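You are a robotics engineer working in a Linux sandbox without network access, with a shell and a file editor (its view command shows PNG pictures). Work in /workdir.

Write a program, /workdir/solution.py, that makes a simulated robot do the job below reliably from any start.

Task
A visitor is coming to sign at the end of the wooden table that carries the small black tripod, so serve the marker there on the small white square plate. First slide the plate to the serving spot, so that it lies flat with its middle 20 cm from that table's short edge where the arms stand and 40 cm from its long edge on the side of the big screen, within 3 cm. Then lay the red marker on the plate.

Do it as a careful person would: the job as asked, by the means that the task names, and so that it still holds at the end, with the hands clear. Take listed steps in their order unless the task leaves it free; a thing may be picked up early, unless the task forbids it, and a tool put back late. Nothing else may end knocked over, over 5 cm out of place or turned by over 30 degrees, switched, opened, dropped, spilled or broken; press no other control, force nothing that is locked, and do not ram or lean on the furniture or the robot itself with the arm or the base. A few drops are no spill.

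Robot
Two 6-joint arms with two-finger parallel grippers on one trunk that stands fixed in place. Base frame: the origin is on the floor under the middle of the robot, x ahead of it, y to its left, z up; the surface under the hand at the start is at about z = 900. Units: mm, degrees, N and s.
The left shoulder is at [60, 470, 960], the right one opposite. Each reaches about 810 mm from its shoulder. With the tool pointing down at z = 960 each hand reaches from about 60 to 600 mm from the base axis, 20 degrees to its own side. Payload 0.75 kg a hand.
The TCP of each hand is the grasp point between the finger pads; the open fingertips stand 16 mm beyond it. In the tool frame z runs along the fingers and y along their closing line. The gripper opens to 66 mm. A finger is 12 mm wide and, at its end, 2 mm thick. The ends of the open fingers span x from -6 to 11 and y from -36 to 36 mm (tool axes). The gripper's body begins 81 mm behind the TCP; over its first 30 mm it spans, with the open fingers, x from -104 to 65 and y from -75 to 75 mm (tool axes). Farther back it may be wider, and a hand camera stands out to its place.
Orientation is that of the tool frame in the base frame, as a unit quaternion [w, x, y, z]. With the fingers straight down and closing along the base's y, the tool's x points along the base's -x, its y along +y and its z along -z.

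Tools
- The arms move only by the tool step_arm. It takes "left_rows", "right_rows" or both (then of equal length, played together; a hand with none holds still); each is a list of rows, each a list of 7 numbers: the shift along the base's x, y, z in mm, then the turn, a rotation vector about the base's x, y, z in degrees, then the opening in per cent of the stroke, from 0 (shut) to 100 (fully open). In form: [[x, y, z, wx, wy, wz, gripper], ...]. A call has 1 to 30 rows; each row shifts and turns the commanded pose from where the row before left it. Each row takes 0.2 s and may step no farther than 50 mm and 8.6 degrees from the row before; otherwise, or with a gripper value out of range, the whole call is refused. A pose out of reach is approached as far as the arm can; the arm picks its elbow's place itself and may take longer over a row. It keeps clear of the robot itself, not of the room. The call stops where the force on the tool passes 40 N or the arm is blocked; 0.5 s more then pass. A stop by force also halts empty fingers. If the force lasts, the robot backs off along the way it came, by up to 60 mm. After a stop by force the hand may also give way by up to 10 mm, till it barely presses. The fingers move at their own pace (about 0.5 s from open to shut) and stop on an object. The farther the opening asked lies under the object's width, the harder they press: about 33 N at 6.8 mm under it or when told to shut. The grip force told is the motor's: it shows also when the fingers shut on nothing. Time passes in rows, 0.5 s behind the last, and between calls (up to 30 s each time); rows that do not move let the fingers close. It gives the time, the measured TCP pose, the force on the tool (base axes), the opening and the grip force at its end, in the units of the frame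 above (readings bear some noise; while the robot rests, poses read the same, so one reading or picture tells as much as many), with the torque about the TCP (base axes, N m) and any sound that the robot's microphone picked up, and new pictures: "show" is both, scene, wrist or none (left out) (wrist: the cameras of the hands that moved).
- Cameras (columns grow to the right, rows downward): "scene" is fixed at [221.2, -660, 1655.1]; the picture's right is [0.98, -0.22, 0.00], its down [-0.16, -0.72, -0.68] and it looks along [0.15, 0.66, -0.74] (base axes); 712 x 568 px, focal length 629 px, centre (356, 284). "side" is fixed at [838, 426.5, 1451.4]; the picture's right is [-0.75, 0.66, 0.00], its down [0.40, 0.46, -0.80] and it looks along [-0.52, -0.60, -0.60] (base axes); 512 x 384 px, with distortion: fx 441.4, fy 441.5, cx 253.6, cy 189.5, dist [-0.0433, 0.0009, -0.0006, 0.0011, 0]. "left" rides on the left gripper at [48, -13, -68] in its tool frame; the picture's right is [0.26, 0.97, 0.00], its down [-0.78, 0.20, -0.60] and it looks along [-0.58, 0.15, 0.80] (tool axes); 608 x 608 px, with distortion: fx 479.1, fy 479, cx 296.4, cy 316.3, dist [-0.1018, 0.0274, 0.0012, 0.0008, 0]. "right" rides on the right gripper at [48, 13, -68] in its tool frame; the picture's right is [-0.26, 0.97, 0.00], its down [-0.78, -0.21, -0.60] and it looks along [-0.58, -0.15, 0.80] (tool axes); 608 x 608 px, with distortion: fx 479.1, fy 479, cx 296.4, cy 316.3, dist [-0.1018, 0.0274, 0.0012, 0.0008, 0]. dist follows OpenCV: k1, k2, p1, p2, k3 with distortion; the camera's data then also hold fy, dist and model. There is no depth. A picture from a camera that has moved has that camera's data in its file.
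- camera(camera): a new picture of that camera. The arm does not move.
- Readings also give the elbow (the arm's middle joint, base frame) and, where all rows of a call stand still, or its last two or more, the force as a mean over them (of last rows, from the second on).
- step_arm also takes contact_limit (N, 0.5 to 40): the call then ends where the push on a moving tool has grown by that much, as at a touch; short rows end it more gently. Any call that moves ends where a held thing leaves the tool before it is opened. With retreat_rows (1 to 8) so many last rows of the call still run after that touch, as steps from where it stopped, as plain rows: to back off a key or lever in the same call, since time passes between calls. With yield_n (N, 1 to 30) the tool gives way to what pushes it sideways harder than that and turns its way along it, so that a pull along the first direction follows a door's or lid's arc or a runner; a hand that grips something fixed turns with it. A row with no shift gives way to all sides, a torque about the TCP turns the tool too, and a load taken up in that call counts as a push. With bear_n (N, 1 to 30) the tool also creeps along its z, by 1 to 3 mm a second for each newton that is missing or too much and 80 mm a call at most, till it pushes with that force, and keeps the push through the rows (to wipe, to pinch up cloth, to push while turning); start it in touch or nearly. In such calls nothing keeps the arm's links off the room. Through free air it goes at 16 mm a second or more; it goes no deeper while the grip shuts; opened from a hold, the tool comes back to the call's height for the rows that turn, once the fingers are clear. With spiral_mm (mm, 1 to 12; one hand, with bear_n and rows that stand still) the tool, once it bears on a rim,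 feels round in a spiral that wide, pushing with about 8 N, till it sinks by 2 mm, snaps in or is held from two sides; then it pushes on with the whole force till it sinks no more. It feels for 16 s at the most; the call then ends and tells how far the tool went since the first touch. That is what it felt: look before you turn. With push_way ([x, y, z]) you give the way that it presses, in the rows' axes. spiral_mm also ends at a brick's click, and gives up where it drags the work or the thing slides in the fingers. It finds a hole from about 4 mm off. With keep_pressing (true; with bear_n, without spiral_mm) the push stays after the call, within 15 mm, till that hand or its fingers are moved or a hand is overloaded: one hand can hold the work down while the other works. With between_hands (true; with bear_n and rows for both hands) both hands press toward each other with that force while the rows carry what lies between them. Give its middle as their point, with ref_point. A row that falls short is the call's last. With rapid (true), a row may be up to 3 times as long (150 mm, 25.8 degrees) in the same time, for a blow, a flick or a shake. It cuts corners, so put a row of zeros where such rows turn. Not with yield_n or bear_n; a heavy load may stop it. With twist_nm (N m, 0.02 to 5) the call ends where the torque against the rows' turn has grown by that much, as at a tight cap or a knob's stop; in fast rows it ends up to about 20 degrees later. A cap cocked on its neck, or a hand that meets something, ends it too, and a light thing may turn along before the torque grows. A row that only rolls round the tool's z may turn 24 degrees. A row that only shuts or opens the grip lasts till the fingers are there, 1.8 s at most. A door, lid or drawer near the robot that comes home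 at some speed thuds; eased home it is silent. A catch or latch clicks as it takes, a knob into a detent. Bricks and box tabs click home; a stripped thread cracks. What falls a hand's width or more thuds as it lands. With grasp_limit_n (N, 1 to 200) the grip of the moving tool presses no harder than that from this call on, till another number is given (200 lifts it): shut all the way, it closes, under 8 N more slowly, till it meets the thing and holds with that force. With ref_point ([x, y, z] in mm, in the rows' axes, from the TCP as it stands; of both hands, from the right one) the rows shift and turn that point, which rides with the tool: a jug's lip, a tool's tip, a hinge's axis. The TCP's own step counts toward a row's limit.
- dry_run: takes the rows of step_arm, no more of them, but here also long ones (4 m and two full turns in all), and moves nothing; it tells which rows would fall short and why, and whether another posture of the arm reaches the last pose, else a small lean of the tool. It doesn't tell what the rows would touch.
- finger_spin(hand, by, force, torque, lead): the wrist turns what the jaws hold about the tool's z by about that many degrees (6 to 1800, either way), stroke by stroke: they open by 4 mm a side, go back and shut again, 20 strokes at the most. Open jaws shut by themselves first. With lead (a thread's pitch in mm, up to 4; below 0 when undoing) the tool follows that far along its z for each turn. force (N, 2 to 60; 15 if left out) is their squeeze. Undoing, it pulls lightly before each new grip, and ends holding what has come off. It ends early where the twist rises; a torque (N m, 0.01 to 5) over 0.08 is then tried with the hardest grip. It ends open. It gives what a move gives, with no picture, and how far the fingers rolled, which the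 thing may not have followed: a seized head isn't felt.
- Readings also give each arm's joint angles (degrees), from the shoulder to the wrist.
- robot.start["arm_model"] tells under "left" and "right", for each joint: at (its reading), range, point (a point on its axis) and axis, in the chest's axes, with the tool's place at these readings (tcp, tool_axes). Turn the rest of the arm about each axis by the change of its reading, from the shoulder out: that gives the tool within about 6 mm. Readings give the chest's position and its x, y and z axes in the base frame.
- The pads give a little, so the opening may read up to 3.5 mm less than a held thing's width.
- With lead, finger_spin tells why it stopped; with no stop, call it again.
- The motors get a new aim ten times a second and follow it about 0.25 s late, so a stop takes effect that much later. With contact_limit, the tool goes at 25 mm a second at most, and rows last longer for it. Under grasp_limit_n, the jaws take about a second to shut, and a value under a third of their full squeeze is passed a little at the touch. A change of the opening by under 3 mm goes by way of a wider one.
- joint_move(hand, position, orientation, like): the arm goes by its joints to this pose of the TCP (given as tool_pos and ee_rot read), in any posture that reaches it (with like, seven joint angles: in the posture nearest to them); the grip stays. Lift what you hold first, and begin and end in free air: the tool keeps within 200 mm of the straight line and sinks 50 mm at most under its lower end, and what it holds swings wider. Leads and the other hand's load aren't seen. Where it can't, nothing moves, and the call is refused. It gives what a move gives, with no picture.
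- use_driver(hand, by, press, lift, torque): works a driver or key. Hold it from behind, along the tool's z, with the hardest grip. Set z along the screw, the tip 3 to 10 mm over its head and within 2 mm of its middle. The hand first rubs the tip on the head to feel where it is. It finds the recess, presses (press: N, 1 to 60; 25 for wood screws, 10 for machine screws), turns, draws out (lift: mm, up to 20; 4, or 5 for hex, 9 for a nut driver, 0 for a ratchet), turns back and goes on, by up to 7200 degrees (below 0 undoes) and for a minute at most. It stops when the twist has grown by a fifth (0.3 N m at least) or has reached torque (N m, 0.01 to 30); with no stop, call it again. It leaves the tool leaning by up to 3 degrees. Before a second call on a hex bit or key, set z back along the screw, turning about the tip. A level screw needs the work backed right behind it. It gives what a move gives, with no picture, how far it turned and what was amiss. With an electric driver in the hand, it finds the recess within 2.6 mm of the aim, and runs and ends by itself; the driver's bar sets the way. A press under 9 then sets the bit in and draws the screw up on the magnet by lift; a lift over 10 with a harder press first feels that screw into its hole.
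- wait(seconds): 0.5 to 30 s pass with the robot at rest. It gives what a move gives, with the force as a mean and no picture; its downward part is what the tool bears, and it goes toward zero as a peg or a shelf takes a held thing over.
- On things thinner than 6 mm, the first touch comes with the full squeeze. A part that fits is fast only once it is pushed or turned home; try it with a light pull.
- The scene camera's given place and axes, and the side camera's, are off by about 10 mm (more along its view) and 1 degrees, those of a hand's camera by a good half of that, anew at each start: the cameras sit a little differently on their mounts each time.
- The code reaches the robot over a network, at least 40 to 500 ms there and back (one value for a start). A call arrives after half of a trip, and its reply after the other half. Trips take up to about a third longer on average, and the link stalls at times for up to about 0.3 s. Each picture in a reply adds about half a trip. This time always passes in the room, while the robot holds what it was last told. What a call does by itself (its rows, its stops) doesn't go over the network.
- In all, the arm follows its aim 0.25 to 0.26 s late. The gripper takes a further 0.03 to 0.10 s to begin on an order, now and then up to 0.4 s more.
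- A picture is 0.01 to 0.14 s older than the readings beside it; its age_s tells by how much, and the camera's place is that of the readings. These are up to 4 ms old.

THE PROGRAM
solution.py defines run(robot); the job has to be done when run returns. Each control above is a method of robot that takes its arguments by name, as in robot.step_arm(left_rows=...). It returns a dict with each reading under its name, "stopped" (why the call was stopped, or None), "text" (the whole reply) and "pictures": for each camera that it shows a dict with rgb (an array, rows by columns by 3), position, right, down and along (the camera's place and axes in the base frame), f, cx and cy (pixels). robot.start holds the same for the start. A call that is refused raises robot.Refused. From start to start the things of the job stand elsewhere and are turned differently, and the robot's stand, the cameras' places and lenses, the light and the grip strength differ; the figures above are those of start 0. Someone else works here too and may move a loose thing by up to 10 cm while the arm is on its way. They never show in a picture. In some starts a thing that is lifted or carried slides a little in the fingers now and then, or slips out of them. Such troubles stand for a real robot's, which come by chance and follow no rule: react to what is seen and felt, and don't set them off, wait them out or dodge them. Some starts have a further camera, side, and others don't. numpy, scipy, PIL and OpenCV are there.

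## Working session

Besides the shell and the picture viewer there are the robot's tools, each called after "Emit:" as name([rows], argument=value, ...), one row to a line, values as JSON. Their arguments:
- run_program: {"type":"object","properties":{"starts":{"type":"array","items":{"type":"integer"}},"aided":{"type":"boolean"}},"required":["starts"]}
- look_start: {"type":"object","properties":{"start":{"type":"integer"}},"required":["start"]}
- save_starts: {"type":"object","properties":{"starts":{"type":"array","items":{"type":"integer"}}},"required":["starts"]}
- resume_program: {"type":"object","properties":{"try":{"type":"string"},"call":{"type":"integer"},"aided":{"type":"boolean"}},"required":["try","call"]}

Start 0 reads:
time: 0.0
left_tool_pos: [322.3, 147.1, 1067.4]
left_ee_rot: [-0.003, 0.001, 1.0, 0.004]
left_force: [0.1, 0.0, 0.2]
left_ft_torque: [-0.03, -0.06, 0.01]
left_grip_width: 66.1
left_grasp_force: 0.0
left_joint angles: [50.9, 11.8, 0.0, 73.4, 0.0, 95.6, 50.8]
left_elbow: [137.1, 378.3, 1243.3]
right_tool_pos: [308.1, -174.0, 1068.0]
right_ee_rot: [-0.003, -0.001, 1.0, -0.004]
right_force: [-0.4, -0.8, -0.2]
right_ft_torque: [0.07, -0.03, 0.01]
right_grip_width: 66.2
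right_grasp_force: 0.1
right_joint angles: [50.0, 5.6, 0.0, 81.5, 0.1, 93.5, 49.9]
right_elbow: [116.0, -400.2, 1252.6]
chest position: [-0.1, 0.0, 960.1]
chest axes: [[1.0, 0.0, 0.0], [0.0, 1.0, 0.0], [0.0, 0.0, 1.0]]
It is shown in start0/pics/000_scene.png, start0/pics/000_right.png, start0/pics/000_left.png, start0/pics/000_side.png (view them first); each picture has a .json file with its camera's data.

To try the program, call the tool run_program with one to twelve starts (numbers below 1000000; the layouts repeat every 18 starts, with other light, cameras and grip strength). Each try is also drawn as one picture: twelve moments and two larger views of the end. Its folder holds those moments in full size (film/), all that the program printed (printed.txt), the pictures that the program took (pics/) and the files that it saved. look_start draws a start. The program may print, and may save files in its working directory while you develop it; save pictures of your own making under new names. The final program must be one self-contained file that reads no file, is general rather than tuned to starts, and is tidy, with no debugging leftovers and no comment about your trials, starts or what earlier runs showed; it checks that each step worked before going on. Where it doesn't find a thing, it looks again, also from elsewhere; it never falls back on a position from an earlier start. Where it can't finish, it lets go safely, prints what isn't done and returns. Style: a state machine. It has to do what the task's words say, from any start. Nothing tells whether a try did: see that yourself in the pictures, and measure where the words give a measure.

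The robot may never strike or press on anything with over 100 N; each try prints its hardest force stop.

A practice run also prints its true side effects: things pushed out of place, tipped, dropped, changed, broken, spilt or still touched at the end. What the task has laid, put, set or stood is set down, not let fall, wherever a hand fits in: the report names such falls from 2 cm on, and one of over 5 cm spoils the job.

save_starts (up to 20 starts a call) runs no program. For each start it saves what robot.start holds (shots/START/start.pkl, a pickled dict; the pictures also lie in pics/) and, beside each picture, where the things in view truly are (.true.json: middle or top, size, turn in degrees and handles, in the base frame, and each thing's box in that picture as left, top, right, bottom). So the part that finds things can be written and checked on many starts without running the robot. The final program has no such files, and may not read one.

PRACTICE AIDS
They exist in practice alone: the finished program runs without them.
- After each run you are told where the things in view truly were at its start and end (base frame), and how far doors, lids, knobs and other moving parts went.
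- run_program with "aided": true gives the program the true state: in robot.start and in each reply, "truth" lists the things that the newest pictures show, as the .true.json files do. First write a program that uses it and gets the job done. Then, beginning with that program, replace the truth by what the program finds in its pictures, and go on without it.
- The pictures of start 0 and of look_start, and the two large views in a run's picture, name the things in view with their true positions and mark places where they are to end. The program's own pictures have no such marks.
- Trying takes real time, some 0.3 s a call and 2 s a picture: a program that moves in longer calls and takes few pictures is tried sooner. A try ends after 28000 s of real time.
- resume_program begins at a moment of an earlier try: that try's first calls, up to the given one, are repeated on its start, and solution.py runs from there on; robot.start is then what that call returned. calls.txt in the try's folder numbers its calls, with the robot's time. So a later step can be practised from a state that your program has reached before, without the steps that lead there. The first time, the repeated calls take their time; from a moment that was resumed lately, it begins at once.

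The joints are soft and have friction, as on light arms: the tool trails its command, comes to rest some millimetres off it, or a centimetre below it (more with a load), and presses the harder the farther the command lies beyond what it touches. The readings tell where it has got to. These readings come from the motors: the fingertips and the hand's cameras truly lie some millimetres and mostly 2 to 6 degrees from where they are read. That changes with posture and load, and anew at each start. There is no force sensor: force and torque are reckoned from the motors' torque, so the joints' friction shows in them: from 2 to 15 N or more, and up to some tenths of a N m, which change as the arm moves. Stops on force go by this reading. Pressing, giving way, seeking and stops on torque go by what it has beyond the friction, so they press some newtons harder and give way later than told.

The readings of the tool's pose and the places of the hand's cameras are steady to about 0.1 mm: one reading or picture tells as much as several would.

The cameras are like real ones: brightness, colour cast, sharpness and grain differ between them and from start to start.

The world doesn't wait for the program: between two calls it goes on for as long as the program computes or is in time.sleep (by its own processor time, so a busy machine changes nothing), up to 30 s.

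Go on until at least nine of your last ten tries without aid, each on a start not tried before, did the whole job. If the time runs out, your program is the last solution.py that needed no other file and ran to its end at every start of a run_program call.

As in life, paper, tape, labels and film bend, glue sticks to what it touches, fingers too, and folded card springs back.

```bash
cd /workdir; ls -laR . | head -50; cat start0/pics/*.json; nproc; python3 -c "import cv2, scipy, numpy; print(cv2.__version__, scipy.__version__, numpy.__version__)"
```

```text
.:
total 16
drwxr-xr-x  4 agent agent 4096 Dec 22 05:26 .
drwxr-xr-x 22 root  root  4096 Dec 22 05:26 ..
drwxr-xr-x  2 agent agent 4096 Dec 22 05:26 pics
drwxr-xr-x  3 agent agent 4096 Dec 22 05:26 start0

./pics:
total 8
drwxr-xr-x 2 agent agent 4096 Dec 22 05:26 .
drwxr-xr-x 4 agent agent 4096 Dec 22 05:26 ..

./start0:
total 12
drwxr-xr-x 3 agent agent 4096 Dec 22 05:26 .
drwxr-xr-x 4 agent agent 4096 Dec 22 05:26 ..
drwxr-xr-x 2 agent agent 4096 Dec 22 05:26 pics

./start0/pics:
total 1704
drwxr-xr-x 2 agent agent   4096 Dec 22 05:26 .
drwxr-xr-x 3 agent agent   4096 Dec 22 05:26 ..
-rw-r--r-- 1 agent agent    274 Jan  1  1970 000_left.json
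-rw-r--r-- 1 agent agent 434935 Jan  1  1970 000_left.png
-rw-r--r-- 1 agent agent    273 Jan  1  1970 000_right.json
-rw-r--r-- 1 agent agent 421702 Jan  1  1970 000_right.png
-rw-r--r-- 1 agent agent    195 Jan  1  1970 000_scene.json
-rw-r--r-- 1 agent agent 571172 Jan  1  1970 000_scene.png
-rw-r--r-- 1 agent agent    274 Jan  1  1970 000_side.json
-rw-r--r-- 1 agent agent 286574 Jan  1  1970 000_side.png
{"position": [274.7, 133.6, 1135.9], "right": [-0.2549, 0.9669, 0.0112], "down": [0.7801, 0.1988, 0.5931], "along": [0.5713, 0.1599, -0.8051], "f": 479.1, "cx": 296.4, "cy": 316.3, "fy": 479.0, "dist": [-0.1018, 0.0274, 0.0012, 0.0008, 0], "model": "radial", "age_s": 0.032}{"position": [260.8, -161.0, 1135.9], "right": [0.2546, 0.967, -0.0083], "down": [0.78, -0.2002, 0.593], "along": [0.5717, -0.1575, -0.8052], "f": 479.1, "cx": 296.4, "cy": 316.3, "fy": 479.0, "dist": [-0.1018, 0.0274, 0.0012, 0.0008, 0], "model": "radial", "age_s": 0.026}{"position": [221.2, -660.0, 1655.1], "right": [0.976, -0.2177, 0.0], "down": [-0.1605, -0.7198, -0.6754], "along": [0.147, 0.6592, -0.7375], "f": 628.8, "cx": 356.0, "cy": 284.0, "age_s": 0.018}{"position": [838.0, 426.5, 1451.4], "right": [-0.7538, 0.6572, 0.0], "down": [0.3973, 0.4557, -0.7965], "along": [-0.5235, -0.6004, -0.6046], "f": 441.4, "cx": 253.6, "cy": 189.5, "fy": 441.5, "dist": [-0.0433, 0.0009, -0.0006, 0.0011, 0], "model": "radial", "age_s": 0.03}2
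4.12.0 1.16.1 2.3.5
```

View /workdir/start0/pics/000_scene.png

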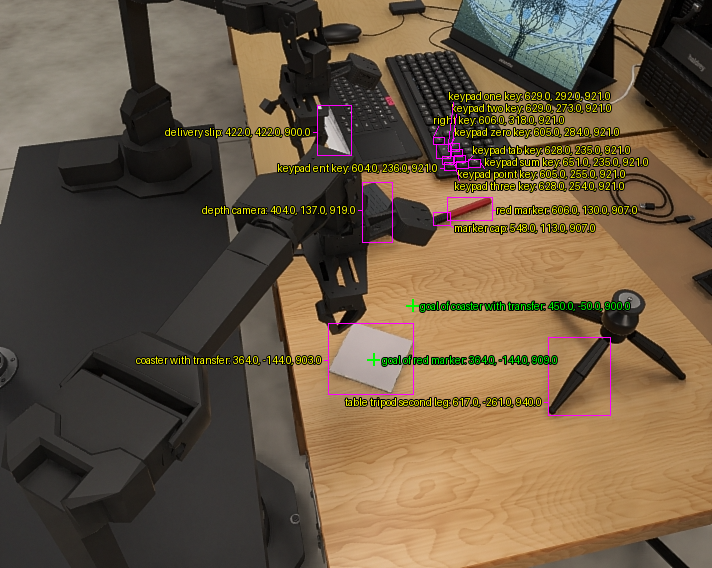

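View /workdir/start0/pics/000_right.png

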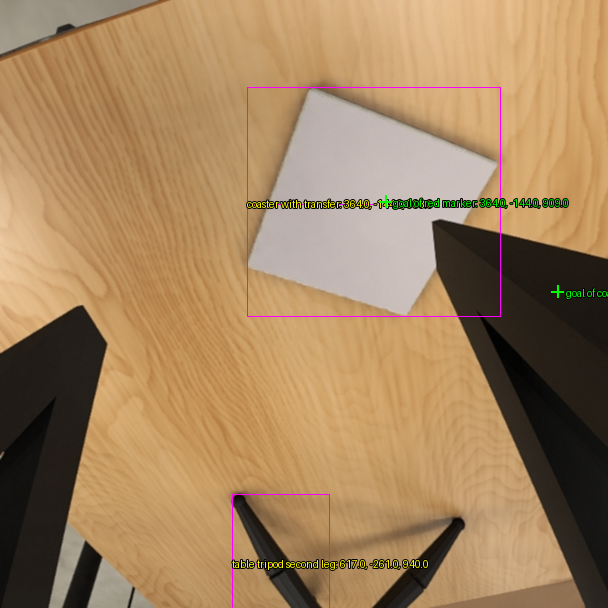

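View /workdir/start0/pics/000_left.png

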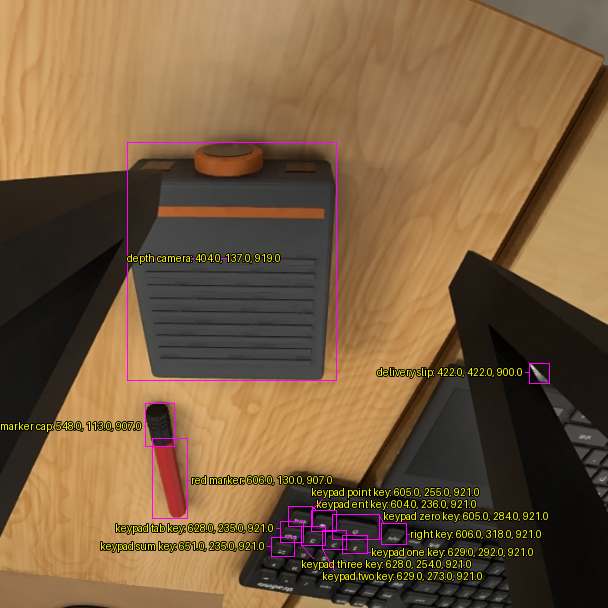

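View /workdir/start0/pics/000_side.png

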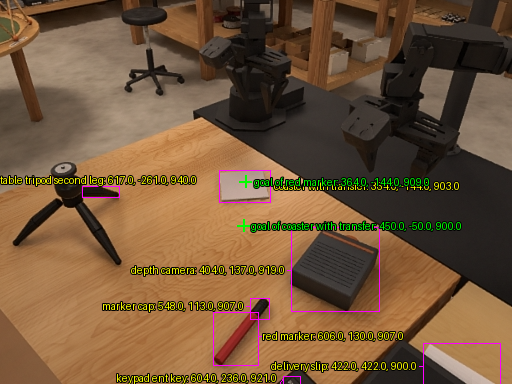

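Emit:
save_starts(starts=[0,1,2,3,4,5,6,7,8,9,10,11,12,13,14,15,16,17])

```text
shots/0: start.pkl, pics/000_scene.true.json, pics/000_right.true.json, pics/000_left.true.json, pics/000_side.true.json
shots/1: start.pkl, pics/000_scene.true.json, pics/000_right.true.json, pics/000_left.true.json, pics/000_side.true.json
shots/2: start.pkl, pics/000_scene.true.json, pics/000_right.true.json, pics/000_left.true.json, pics/000_side.true.json
shots/3: start.pkl, pics/000_scene.true.json, pics/000_right.true.json, pics/000_left.true.json, pics/000_side.true.json
shots/4: start.pkl, pics/000_scene.true.json, pics/000_right.true.json, pics/000_left.true.json, pics/000_side.true.json
shots/5: start.pkl, pics/000_scene.true.json, pics/000_right.true.json, pics/000_left.true.json, pics/000_side.true.json
shots/6: start.pkl, pics/000_scene.true.json, pics/000_right.true.json, pics/000_left.true.json, pics/000_side.true.json
shots/7: start.pkl, pics/000_scene.true.json, pics/000_right.true.json, pics/000_left.true.json, pics/000_side.true.json
shots/8: start.pkl, pics/000_scene.true.json, pics/000_right.true.json, pics/000_left.true.json, pics/000_side.true.json
shots/9: start.pkl, pics/000_scene.true.json, pics/000_right.true.json, pics/000_left.true.json, pics/000_side.true.json
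shots/10: start.pkl, pics/000_scene.true.json, pics/000_right.true.json, pics/000_left.true.json, pics/000_side.true.json
shots/11: start.pkl, pics/000_scene.true.json, pics/000_right.true.json, pics/000_left.true.json, pics/000_side.true.json
shots/12: start.pkl, pics/000_scene.true.json, pics/000_right.true.json, pics/000_left.true.json, pics/000_side.true.json
shots/13: start.pkl, pics/000_scene.true.json, pics/000_right.true.json, pics/000_left.true.json, pics/000_side.true.json
shots/14: start.pkl, pics/000_scene.true.json, pics/000_right.true.json, pics/000_left.true.json, pics/000_side.true.json
shots/15: start.pkl, pics/000_scene.true.json, pics/000_right.true.json, pics/000_left.true.json, pics/000_side.true.json
shots/16: start.pkl, pics/000_scene.true.json, pics/000_right.true.json, pics/000_left.true.json, pics/000_side.true.json
shots/17: start.pkl, pics/000_scene.true.json, pics/000_right.true.json, pics/000_left.true.json, pics/000_side.true.json
```

```bash
cd /workdir; ls shots/0 shots/0/pics; cat shots/0/pics/000_scene.true.json; echo; python3 -c "
import pickle,numpy as np
d=pickle.load(open('shots/0/start.pkl','rb'))
for k,v in d.items():
    if k=='pictures':
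        for c,p in v.items(): print(c,{a:(b.shape if a=='rgb' else b) for a,b in p.items()})
    else: print(k,':',v)
"
```

```text
shots/0:
pics
start.pkl

shots/0/pics:
000_left.json
000_left.png
000_left.true.json
000_right.json
000_right.png
000_right.true.json
000_scene.json
000_scene.png
000_scene.true.json
000_side.json
000_side.png
000_side.true.json
{"time_s": 0.0, "things": [{"name": "coaster with transfer", "centre": [364.0, -144.0, 903.0], "size": [95.0, 95.0, 6.0], "yaw": -34.0, "tilt": 0, "foot_top_z": [900.0, 906.0], "box": [328, 323, 413, 394]}, {"name": "maple table top", "top": [400.0, -210.0, 900.0], "size": [400.0, 240.0], "yaw": -90.0}, {"name": "red marker", "centre": [606.0, 130.0, 907.0], "size": [15.0, 15.0, 90.0], "yaw": -74.0, "tilt": 90, "foot_top_z": [897.0, 917.0], "box": [447, 197, 492, 220]}, {"name": "depth camera", "centre": [404.0, 137.0, 919.0], "size": [100.0, 126.0, 38.0], "yaw": -74.0, "tilt": 0, "foot_top_z": [900.0, 938.0], "box": [362, 182, 392, 242]}, {"name": "marker cap", "centre": [548.0, 113.0, 907.0], "size": [16.0, 16.0, 30.0], "yaw": -74.0, "tilt": 90, "foot_top_z": [897.0, 918.0], "box": [433, 212, 450, 225]}, {"name": "keypad ent key", "centre": [604.0, 236.0, 921.0], "handles": [[604.0, 236.0, 925.0]], "moves": "slides", "axis": [0.0, 0.0, -1.0], "now": -0.0, "shut_open": [0.0, 4.0], "box": [444, 162, 456, 170]}, {"name": "delivery slip", "centre": [422.0, 422.0, 900.0], "corners": [[465.0, 321.0, 901.0], [439.0, 530.0, 900.0], [379.0, 523.0, 900.0], [405.0, 314.0, 901.0]], "top_z": 901.0, "own_corners": [[379.0, 523.0, 900.0], [405.0, 314.0, 901.0], [465.0, 321.0, 901.0], [439.0, 530.0, 900.0]], "lies_open": 1.0, "box": [317, 105, 351, 155]}, {"name": "keypad point key", "centre": [605.0, 255.0, 921.0], "handles": [[605.0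, 255.0, 925.0]], "moves": "slides", "axis": [0.0, 0.0, -1.0], "now": -0.0, "shut_open": [0.0, 4.0], "box": [442, 156, 453, 164]}, {"name": "table tripod second leg", "centre": [617.0, -261.0, 940.0], "handles": [[619.0, -260.0, 942.0]], "moves": "turns", "axis": [0.52, -0.86, 0.0], "pivot": [658.0, -236.0, 978.0], "now": -0.0, "shut_open": [0.0, 48.0], "box": [548, 337, 610, 415]}, {"name": "keypad zero key", "centre": [605.0, 284.0, 921.0], "handles": [[605.0, 284.0, 925.0]], "moves": "slides", "axis": [0.0, 0.0, -1.0], "now": -0.0, "shut_open": [0.0, 4.0], "box": [436, 144, 450, 158]}, {"name": "keypad tab key", "centre": [628.0, 235.0, 921.0], "handles": [[628.0, 235.0, 925.0]], "moves": "slides", "axis": [0.0, 0.0, -1.0], "now": -0.0, "shut_open": [0.0, 4.0], "box": [456, 161, 468, 168]}, {"name": "keypad three key", "centre": [628.0, 254.0, 921.0], "handles": [[628.0, 254.0, 925.0]], "moves": "slides", "axis": [0.0, 0.0, -1.0], "now": -0.0, "shut_open": [0.0, 4.0], "box": [454, 155, 465, 162]}, {"name": "right key", "centre": [606.0, 318.0, 921.0], "handles": [[606.0, 318.0, 925.0]], "moves": "slides", "axis": [0.0, 0.0, -1.0], "now": -0.0, "shut_open": [0.0, 4.0], "box": [433, 137, 444, 144]}, {"name": "keypad two key", "centre": [629.0, 273.0, 921.0], "handles": [[629.0, 273.0, 925.0]], "moves": "slides", "axis": [0.0, 0.0, -1.0], "now": -0.0, "shut_open": [0.0, 4.0], "box": [451, 149, 462, 156]}, {"name": "keypad one key", "centre": [629.0, 292.0, 921.0], "handles": [[629.0, 292.0, 925.0]], "moves": "slides", "axis": [0.0, 0.0, -1.0], "now": -0.0, "shut_open": [0.0, 4.0], "box": [448, 143, 459, 151]}, {"name": "keypad sum key", "centre": [651.0, 235.0, 921.0], "handles": [[651.0, 235.0, 925.0]], "moves": "slides", "axis": [0.0, 0.0, -1.0], "now": -0.0, "shut_open":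 [0.0, 4.0], "box": [468, 159, 480, 167]}]}
stopped : None
text : time: 0.0
left_tool_pos: [322.3, 147.1, 1067.4]
left_ee_rot: [-0.003, 0.001, 1.0, 0.004]
left_force: [0.1, 0.0, 0.2]
left_ft_torque: [-0.03, -0.06, 0.01]
left_grip_width: 66.1
left_grasp_force: 0.0
left_joint angles: [50.9, 11.8, 0.0, 73.4, 0.0, 95.6, 50.8]
left_elbow: [137.1, 378.3, 1243.3]
right_tool_pos: [308.1, -174.0, 1068.0]
right_ee_rot: [-0.003, -0.001, 1.0, -0.004]
right_force: [-0.4, -0.8, -0.2]
right_ft_torque: [0.07, -0.03, 0.01]
right_grip_width: 66.2
right_grasp_force: 0.1
right_joint angles: [50.0, 5.6, 0.0, 81.5, 0.1, 93.5, 49.9]
right_elbow: [116.0, -400.2, 1252.6]
chest position: [-0.1, 0.0, 960.1]
chest axes: [[1.0, 0.0, 0.0], [0.0, 1.0, 0.0], [0.0, 0.0, 1.0]]
time : 0.0
left_tool_pos : [322.3, 147.1, 1067.4]
left_ee_rot : [-0.003, 0.001, 1.0, 0.004]
left_force : [0.1, 0.0, 0.2]
left_ft_torque : [-0.03, -0.06, 0.01]
left_grip_width : 66.1
left_grasp_force : 0.0
left_joint angles : [50.9, 11.8, 0.0, 73.4, 0.0, 95.6, 50.8]
left_elbow : [137.1, 378.3, 1243.3]
right_tool_pos : [308.1, -174.0, 1068.0]
right_ee_rot : [-0.003, -0.001, 1.0, -0.004]
right_force : [-0.4, -0.8, -0.2]
right_ft_torque : [0.07, -0.03, 0.01]
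right_grip_width : 66.2
right_grasp_force : 0.1
right_joint angles : [50.0, 5.6, 0.0, 81.5, 0.1, 93.5, 49.9]
right_elbow : [116.0, -400.2, 1252.6]
chest position : [-0.1, 0.0, 960.1]
chest axes : [[1.0, 0.0, 0.0], [0.0, 1.0, 0.0], [0.0, 0.0, 1.0]]
scene {'position': array([ 221.2, -660. , 1655.1]), 'right': array([ 0.976 , -0.2177,  0.    ]), 'down': array([-0.1605, -0.7198, -0.6754]), 'along': array([ 0.147 ,  0.6592, -0.7375]), 'f': 628.8, 'cx': 356.0, 'cy': 284.0, 'age_s': 0.018, 'rgb': (568, 712, 3)}
right {'position': array([ 260.8, -161. , 1135.9]), 'right': array([ 0.2546,  0.967 , -0.0083]), 'down': array([ 0.78  , -0.2002,  0.593 ]), 'along': array([ 0.5717, -0.1575, -0.8052]), 'f': 479.1, 'cx': 296.4, 'cy': 316.3, 'fy': 479.0, 'dist': array([-0.1018,  0.0274,  0.0012,  0.0008,  0.    ]), 'model': 'radial', 'age_s': 0.026, 'rgb': (608, 608, 3)}
left {'position': array([ 274.7,  133.6, 1135.9]), 'right': array([-0.2549,  0.9669,  0.0112]), 'down': array([0.7801, 0.1988, 0.5931]), 'along': array([ 0.5713,  0.1599, -0.8051]), 'f': 479.1, 'cx': 296.4, 'cy': 316.3, 'fy': 479.0, 'dist': array([-0.1018,  0.0274,  0.0012,  0.0008,  0.    ]), 'model': 'radial', 'age_s': 0.032, 'rgb': (608, 608, 3)}
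side {'position': array([ 838. ,  426.5, 1451.4]), 'right': array([-0.7538,  0.6572,  0.    ]), 'down': array([ 0.3973,  0.4557, -0.7965]), 'along': array([-0.5235, -0.6004, -0.6046]), 'f': 441.4, 'cx': 253.6, 'cy': 189.5, 'fy': 441.5, 'dist': array([-0.0433,  0.0009, -0.0006,  0.0011,  0.    ]), 'model': 'radial', 'age_s': 0.03, 'rgb': (384, 512, 3)}
arm_model : {'left': {'at': [50.91, 11.76, 0.0, 73.35, 0.01, 95.61, 50.77], 'range': [[-175.0, 175.0], [-104.0, 70.0], [0.0, 0.0], [2.0, 178.0], [-175.0, 175.0], [-105.0, 126.0], [-175.0, 175.0]], 'point': [[60.0, 470.0, -48.0], [60.0, 470.0, 0.0], [60.0, 470.0, 0.0], [135.3, 377.3, 281.6], [261.0, 222.6, 298.6], [323.8, 145.3, 307.1], [323.0, 146.3, 202.4]], 'axis': [[0.0, 0.0, -1.0], [0.7761, 0.6306, 0.0], [0.0, 0.0, 0.0], [0.7761, 0.6306, 0.0], [-0.6283, 0.7733, -0.0852], [0.7761, 0.6306, -0.0003], [0.0081, -0.0096, 0.9999]], 'slides': [False, False, False, False, False, False, False], 'tcp': [322.3, 147.2, 107.4], 'tool_axes': [[-1.0, 0.0016, 0.0074], [0.0017, 1.0, 0.0096], [-0.0073, 0.0096, -0.9999]]}, 'right': {'at': [49.97, 5.61, 0.0, 81.53, 0.09, 93.46, 49.88], 'range': [[-175.0, 175.0], [-104.0, 70.0], [0.0, 0.0], [2.0, 178.0], [-175.0, 175.0], [-105.0, 126.0], [-175.0, 175.0]], 'point': [[60.0, -470.0, -48.1], [60.0, -470.0, 0.0], [60.0, -470.0, 0.0], [117.0, -402.2, 292.7], [245.4, -249.2, 302.7], [309.7, -172.7, 307.7], [308.9, -173.5, 203.0]], 'axis': [[0.0, 0.0, 1.0], [-0.7657, 0.6432, 0.0], [0.0, 0.0, 0.0], [-0.7657, 0.6432, 0.0], [0.6424, 0.7648, 0.0499], [-0.7658, 0.6431, 0.0015], [-0.0079, -0.007, -0.9999]], 'slides': [False, False, False, False, False, False, False], 'tcp': [308.2, -174.1, 108.0], 'tool_axes': [[-1.0, -0.0009, 0.0071], [-0.001, 1.0, -0.007], [-0.0071, -0.007, -1.0]]}}
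```

```bash
cd /workdir; cat > mont.py <<'E'
import pickle,numpy as np,cv2,json,sys
def load(s): return pickle.load(open(f'shots/{s}/start.pkl','rb'))
def mont(ims,cols,scale=1):
    h=max(i.shape[0] for i in ims); w=max(i.shape[1] for i in ims)
    rows=(len(ims)+cols-1)//cols
    M=np.zeros((rows*h,cols*w,3),np.uint8)
    for k,i in enumerate(ims):
        M[(k//cols)*h:(k//cols)*h+i.shape[0],(k%cols)*w:(k%cols)*w+i.shape[1]]=i
    return cv2.resize(M,None,fx=scale,fy=scale,interpolation=cv2.INTER_AREA)
def truth(s):
    import glob
    T={}
    for f in glob.glob(f'shots/{s}/pics/*.true.json'):
        for t in json.load(open(f))['things']: T.setdefault(t['name'],t)
    return T
if __name__=='__main__':
  for cam in ['scene','left','right','side']:
    for part in range(3):
        ims=[]
        for s in range(part*6,part*6+6):
            d=load(s)
            if cam in d['pictures']:
                im=d['pictures'][cam]['rgb'][:,:,::-1].copy()
            else: im=np.zeros((100,100,3),np.uint8)
            cv2.putText(im,str(s),(10,30),0,1,(0,255,0),2); ims.append(im)
        cv2.imwrite(f'pics/m_{cam}{part}.png',mont(ims,3,0.9))
  for s in range(18):
    T=truth(s); d=load(s)
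    print(s,list(d['pictures']),d['left_tool_pos'],d['right_tool_pos'],d['chest position'],d['pictures']['scene']['position'])
    for n,t in T.items():
        if 'key' in n: continue
        print('   ',n,t.get('centre',t.get('top')),t.get('size'),t.get('yaw'))
E
python3 mont.py
```

```text
0 ['scene', 'right', 'left', 'side'] [322.3, 147.1, 1067.4] [308.1, -174.0, 1068.0] [-0.1, 0.0, 960.1] [ 221.2 -660.  1655.1]
    coaster with transfer [364.0, -144.0, 903.0] [95.0, 95.0, 6.0] -34.0
    maple table top [400.0, -210.0, 900.0] [400.0, 240.0] -90.0
    red marker [606.0, 130.0, 907.0] [15.0, 15.0, 90.0] -74.0
    depth camera [404.0, 137.0, 919.0] [100.0, 126.0, 38.0] -74.0
    marker cap [548.0, 113.0, 907.0] [16.0, 16.0, 30.0] -74.0
    delivery slip [422.0, 422.0, 900.0] None None
    table tripod second leg [617.0, -261.0, 940.0] None None
1 ['scene', 'right', 'left', 'side'] [276.8, 85.4, 1066.9] [307.1, -177.1, 1122.9] [0.1, -0.0, 960.1] [1062.8   87.6 1554.2]
    coaster with transfer [436.0, -250.0, 903.0] [95.0, 95.0, 6.0] -10.0
    maple table top [450.0, -160.0, 900.0] [400.0, 240.0] -90.0
    red marker [656.0, 180.0, 907.0] [15.0, 15.0, 90.0] -74.0
    depth camera [454.0, 187.0, 919.0] [100.0, 126.0, 38.0] -74.0
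    marker cap [598.0, 163.0, 907.0] [16.0, 16.0, 30.0] -74.0
    table tripod second leg [667.0, -211.0, 940.0] None None
    table tripod [727.0, -175.0, 1007.0] [44.0, 44.0, 70.0] -90.0
2 ['scene', 'right', 'left', 'side'] [299.1, 190.6, 1102.3] [275.4, -89.9, 1067.4] [0.0, -0.1, 960.0] [ 813.   497.7 1506.2]
    coaster with transfer [413.0, -74.0, 903.0] [95.0, 95.0, 6.0] -28.0
    maple table top [400.0, -110.0, 900.0] [400.0, 240.0] -90.0
    red marker [606.0, 230.0, 907.0] [15.0, 15.0, 90.0] -74.0
    depth camera [404.0, 237.0, 919.0] [100.0, 126.0, 38.0] -74.0
    marker cap [548.0, 213.0, 907.0] [16.0, 16.0, 30.0] -74.0
    table tripod second leg [617.0, -161.0, 940.0] None None
    table tripod [677.0, -125.0, 1007.0] [44.0, 44.0, 70.0] -90.0
    delivery slip [422.0, 522.0, 900.0] None None
    table tripod first leg [669.0, -56.0, 940.0] None None
3 ['scene', 'right', 'left', 'side'] [316.7, 159.7, 1067.1] [273.9, -94.7, 1066.9] [-0.1, 0.2, 960.0] [ 824.  -387.5 1710.2]
    coaster with transfer [394.0, -179.0, 903.0] [95.0, 95.0, 6.0] 136.0
    maple table top [450.0, -160.0, 900.0] [400.0, 240.0] -90.0
    red marker [656.0, 180.0, 907.0] [15.0, 15.0, 90.0] -74.0
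    depth camera [454.0, 187.0, 919.0] [100.0, 126.0, 38.0] -74.0
    marker cap [598.0, 163.0, 907.0] [16.0, 16.0, 30.0] -74.0
    delivery slip [472.0, 472.0, 900.0] None None
    table tripod second leg [667.0, -211.0, 940.0] None None
4 ['scene', 'right', 'left', 'side'] [282.1, 68.7, 1066.5] [315.2, -162.5, 1107.8] [0.0, 0.1, 960.0] [ 764.1 -636.2 1571.8]
    coaster with transfer [330.0, -175.0, 903.0] [95.0, 95.0, 6.0] 73.0
    maple table top [400.0, -210.0, 900.0] [400.0, 240.0] -90.0
    red marker [606.0, 130.0, 907.0] [15.0, 15.0, 90.0] -74.0
    depth camera [404.0, 137.0, 919.0] [100.0, 126.0, 38.0] -74.0
    marker cap [548.0, 113.0, 907.0] [16.0, 16.0, 30.0] -74.0
    table tripod second leg [617.0, -261.0, 940.0] None None
    table tripod [677.0, -225.0, 1007.0] [44.0, 44.0, 70.0] -90.0
    table tripod first leg [668.0, -156.0, 940.0] None None
    delivery slip [422.0, 422.0, 900.0] None None
5 ['scene', 'right', 'left', 'side'] [269.5, 107.1, 1067.5] [306.7, -739.2, 1080.6] [0.1, 0.1, 959.9] [1072.7 -286.7 1707.2]
    coaster with transfer [508.0, -206.0, 903.0] [95.0, 95.0, 6.0] -28.0
    maple table top [400.0, -210.0, 900.0] [400.0, 240.0] -90.0
    red marker [606.0, 130.0, 907.0] [15.0, 15.0, 90.0] -74.0
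    depth camera [404.0, 137.0, 919.0] [100.0, 126.0, 38.0] -74.0
    marker cap [548.0, 113.0, 907.0] [16.0, 16.0, 30.0] -74.0
    delivery slip [422.0, 422.0, 900.0] None None
6 ['scene', 'right', 'left', 'side'] [320.0, 152.9, 1067.3] [324.7, -721.9, 1085.7] [0.0, 0.0, 960.0] [1193.4   -6.1 1601.2]
    coaster with transfer [553.0, -200.0, 903.0] [95.0, 95.0, 6.0] -9.0
    maple table top [450.0, -160.0, 900.0] [400.0, 240.0] -90.0
    red marker [656.0, 180.0, 907.0] [15.0, 15.0, 90.0] -74.0
    depth camera [454.0, 187.0, 919.0] [100.0, 126.0, 38.0] -74.0
    marker cap [598.0, 163.0, 907.0] [16.0, 16.0, 30.0] -74.0
    delivery slip [472.0, 472.0, 900.0] None None
7 ['scene', 'right', 'left', 'side'] [272.3, 100.9, 1067.4] [335.5, -708.9, 1055.5] [0.0, -0.1, 960.1] [ 929.4  323.3 1717.2]
    coaster with transfer [607.0, -216.0, 903.0] [95.0, 95.0, 6.0] -21.0
    maple table top [500.0, -110.0, 900.0] [400.0, 240.0] -90.0
    red marker [706.0, 230.0, 907.0] [15.0, 15.0, 90.0] -74.0
    depth camera [504.0, 237.0, 919.0] [100.0, 126.0, 38.0] -74.0
    marker cap [648.0, 213.0, 907.0] [16.0, 16.0, 30.0] -74.0
8 ['scene', 'right', 'left', 'side'] [269.5, 107.6, 1116.3] [318.4, -727.3, 1056.7] [-0.2, 0.1, 960.0] [1161.4  -88.1 1671.5]
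    coaster with transfer [566.0, -241.0, 903.0] [95.0, 95.0, 6.0] 108.0
    maple table top [450.0, -160.0, 900.0] [400.0, 240.0] -90.0
    red marker [656.0, 180.0, 907.0] [15.0, 15.0, 90.0] -74.0
    depth camera [454.0, 187.0, 919.0] [100.0, 126.0, 38.0] -74.0
    marker cap [598.0, 163.0, 907.0] [16.0, 16.0, 30.0] -74.0
9 ['scene', 'right', 'left', 'side'] [321.2, 149.8, 1067.5] [331.6, -712.9, 1053.7] [-0.1, -0.0, 959.9] [1181.9   58.4 1568.1]
    coaster with transfer [476.0, -147.0, 903.0] [95.0, 95.0, 6.0] -49.0
    maple table top [450.0, -160.0, 900.0] [400.0, 240.0] -90.0
    red marker [656.0, 180.0, 907.0] [15.0, 15.0, 90.0] -74.0
    depth camera [454.0, 187.0, 919.0] [100.0, 126.0, 38.0] -74.0
    marker cap [598.0, 163.0, 907.0] [16.0, 16.0, 30.0] -74.0
    delivery slip [472.0, 472.0, 900.0] None None
10 ['scene', 'right', 'left', 'side'] [268.9, 109.7, 1067.0] [318.5, -154.3, 1067.9] [0.0, -0.1, 960.0] [ 787.3  543.  1474.3]
    coaster with transfer [402.0, -210.0, 903.0] [95.0, 95.0, 6.0] -136.0
    maple table top [400.0, -110.0, 900.0] [400.0, 240.0] -90.0
    red marker [606.0, 230.0, 907.0] [15.0, 15.0, 90.0] -74.0
    depth camera [404.0, 237.0, 919.0] [100.0, 126.0, 38.0] -74.0
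    table tripod second leg [617.0, -161.0, 940.0] None None
    marker cap [548.0, 213.0, 907.0] [16.0, 16.0, 30.0] -74.0
    table tripod [677.0, -125.0, 1007.0] [44.0, 44.0, 70.0] -90.0
    table tripod first leg [669.0, -56.0, 940.0] None None
    table tripod third leg [741.0, -153.0, 940.0] None None
11 ['scene', 'right', 'left', 'side'] [273.0, 99.2, 1066.8] [306.4, -178.5, 1100.1] [0.1, -0.1, 960.1] [ 972.8 -447.9 1617. ]
    coaster with transfer [515.0, -254.0, 903.0] [95.0, 95.0, 6.0] -38.0
    maple table top [500.0, -210.0, 900.0] [400.0, 240.0] -90.0
    red marker [706.0, 130.0, 907.0] [15.0, 15.0, 90.0] -74.0
    depth camera [504.0, 137.0, 919.0] [100.0, 126.0, 38.0] -74.0
    marker cap [648.0, 113.0, 907.0] [16.0, 16.0, 30.0] -74.0
    delivery slip [522.0, 422.0, 900.0] None None
    table tripod second leg [717.0, -261.0, 940.0] None None
12 ['scene', 'right', 'left', 'side'] [274.1, 94.6, 1067.0] [319.8, -725.7, 1055.9] [0.1, 0.2, 960.1] [ 749.3  427.9 1527.9]
    coaster with transfer [514.0, -124.0, 903.0] [95.0, 95.0, 6.0] 128.0
    maple table top [400.0, -210.0, 900.0] [400.0, 240.0] -90.0
    red marker [606.0, 130.0, 907.0] [15.0, 15.0, 90.0] -74.0
    depth camera [404.0, 137.0, 919.0] [100.0, 126.0, 38.0] -74.0
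    marker cap [548.0, 113.0, 907.0] [16.0, 16.0, 30.0] -74.0
    delivery slip [422.0, 422.0, 900.0] None None
13 ['scene', 'right', 'left', 'side'] [313.1, 166.3, 1123.3] [328.6, -716.6, 1055.4] [-0.0, 0.0, 960.1] [1214.8   50.3 1532.5]
    coaster with transfer [492.0, -172.0, 903.0] [95.0, 95.0, 6.0] 149.0
    maple table top [450.0, -160.0, 900.0] [400.0, 240.0] -90.0
    red marker [656.0, 180.0, 907.0] [15.0, 15.0, 90.0] -74.0
    depth camera [454.0, 187.0, 919.0] [100.0, 126.0, 38.0] -74.0
    marker cap [598.0, 163.0, 907.0] [16.0, 16.0, 30.0] -74.0
    delivery slip [472.0, 472.0, 900.0] None None
14 ['scene', 'right', 'left', 'side'] [276.3, 89.6, 1090.4] [319.8, -152.8, 1067.2] [0.0, 0.0, 959.9] [ 768.3  473.4 1964.5]
    coaster with transfer [436.0, -168.0, 903.0] [95.0, 95.0, 6.0] 142.0
    maple table top [400.0, -210.0, 900.0] [400.0, 240.0] -90.0
    red marker [606.0, 130.0, 907.0] [15.0, 15.0, 90.0] -74.0
    depth camera [404.0, 137.0, 919.0] [100.0, 126.0, 38.0] -74.0
    marker cap [548.0, 113.0, 907.0] [16.0, 16.0, 30.0] -74.0
    table tripod second leg [617.0, -261.0, 940.0] None None
    table tripod [677.0, -225.0, 1007.0] [44.0, 44.0, 70.0] -90.0
    table tripod first leg [668.0, -156.0, 940.0] None None
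    delivery slip [422.0, 422.0, 900.0] None None
15 ['scene', 'right', 'left', 'side'] [274.3, 95.0, 1066.9] [318.1, -726.8, 1054.6] [0.1, 0.1, 959.9] [ 629.5 -869.8 1764.4]
    coaster with transfer [449.0, -234.0, 903.0] [95.0, 95.0, 6.0] 47.0
    maple table top [450.0, -160.0, 900.0] [400.0, 240.0] -90.0
    red marker [656.0, 180.0, 907.0] [15.0, 15.0, 90.0] -74.0
    depth camera [454.0, 187.0, 919.0] [100.0, 126.0, 38.0] -74.0
    marker cap [598.0, 163.0, 907.0] [16.0, 16.0, 30.0] -74.0
16 ['scene', 'right', 'left', 'side'] [358.5, 215.1, 1067.9] [350.4, -689.1, 1054.5] [0.2, 0.0, 960.0] [ 115.3 -848.  1685.3]
    coaster with transfer [524.0, -119.0, 903.0] [95.0, 95.0, 6.0] 108.0
    maple table top [400.0, -110.0, 900.0] [400.0, 240.0] -90.0
    red marker [606.0, 230.0, 907.0] [15.0, 15.0, 90.0] -74.0
    depth camera [404.0, 237.0, 919.0] [100.0, 126.0, 38.0] -74.0
    marker cap [548.0, 213.0, 907.0] [16.0, 16.0, 30.0] -74.0
    delivery slip [422.0, 522.0, 900.0] None None
17 ['scene', 'right', 'left', 'side'] [260.8, 127.2, 1090.2] [334.4, -709.5, 1057.7] [0.0, 0.1, 960.0] [ 959.6 -450.8 1808.5]
    coaster with transfer [409.0, -236.0, 903.0] [95.0, 95.0, 6.0] -93.0
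    maple table top [400.0, -110.0, 900.0] [400.0, 240.0] -90.0
    red marker [606.0, 230.0, 907.0] [15.0, 15.0, 90.0] -74.0
    depth camera [404.0, 237.0, 919.0] [100.0, 126.0, 38.0] -74.0
    marker cap [548.0, 213.0, 907.0] [16.0, 16.0, 30.0] -74.0
```

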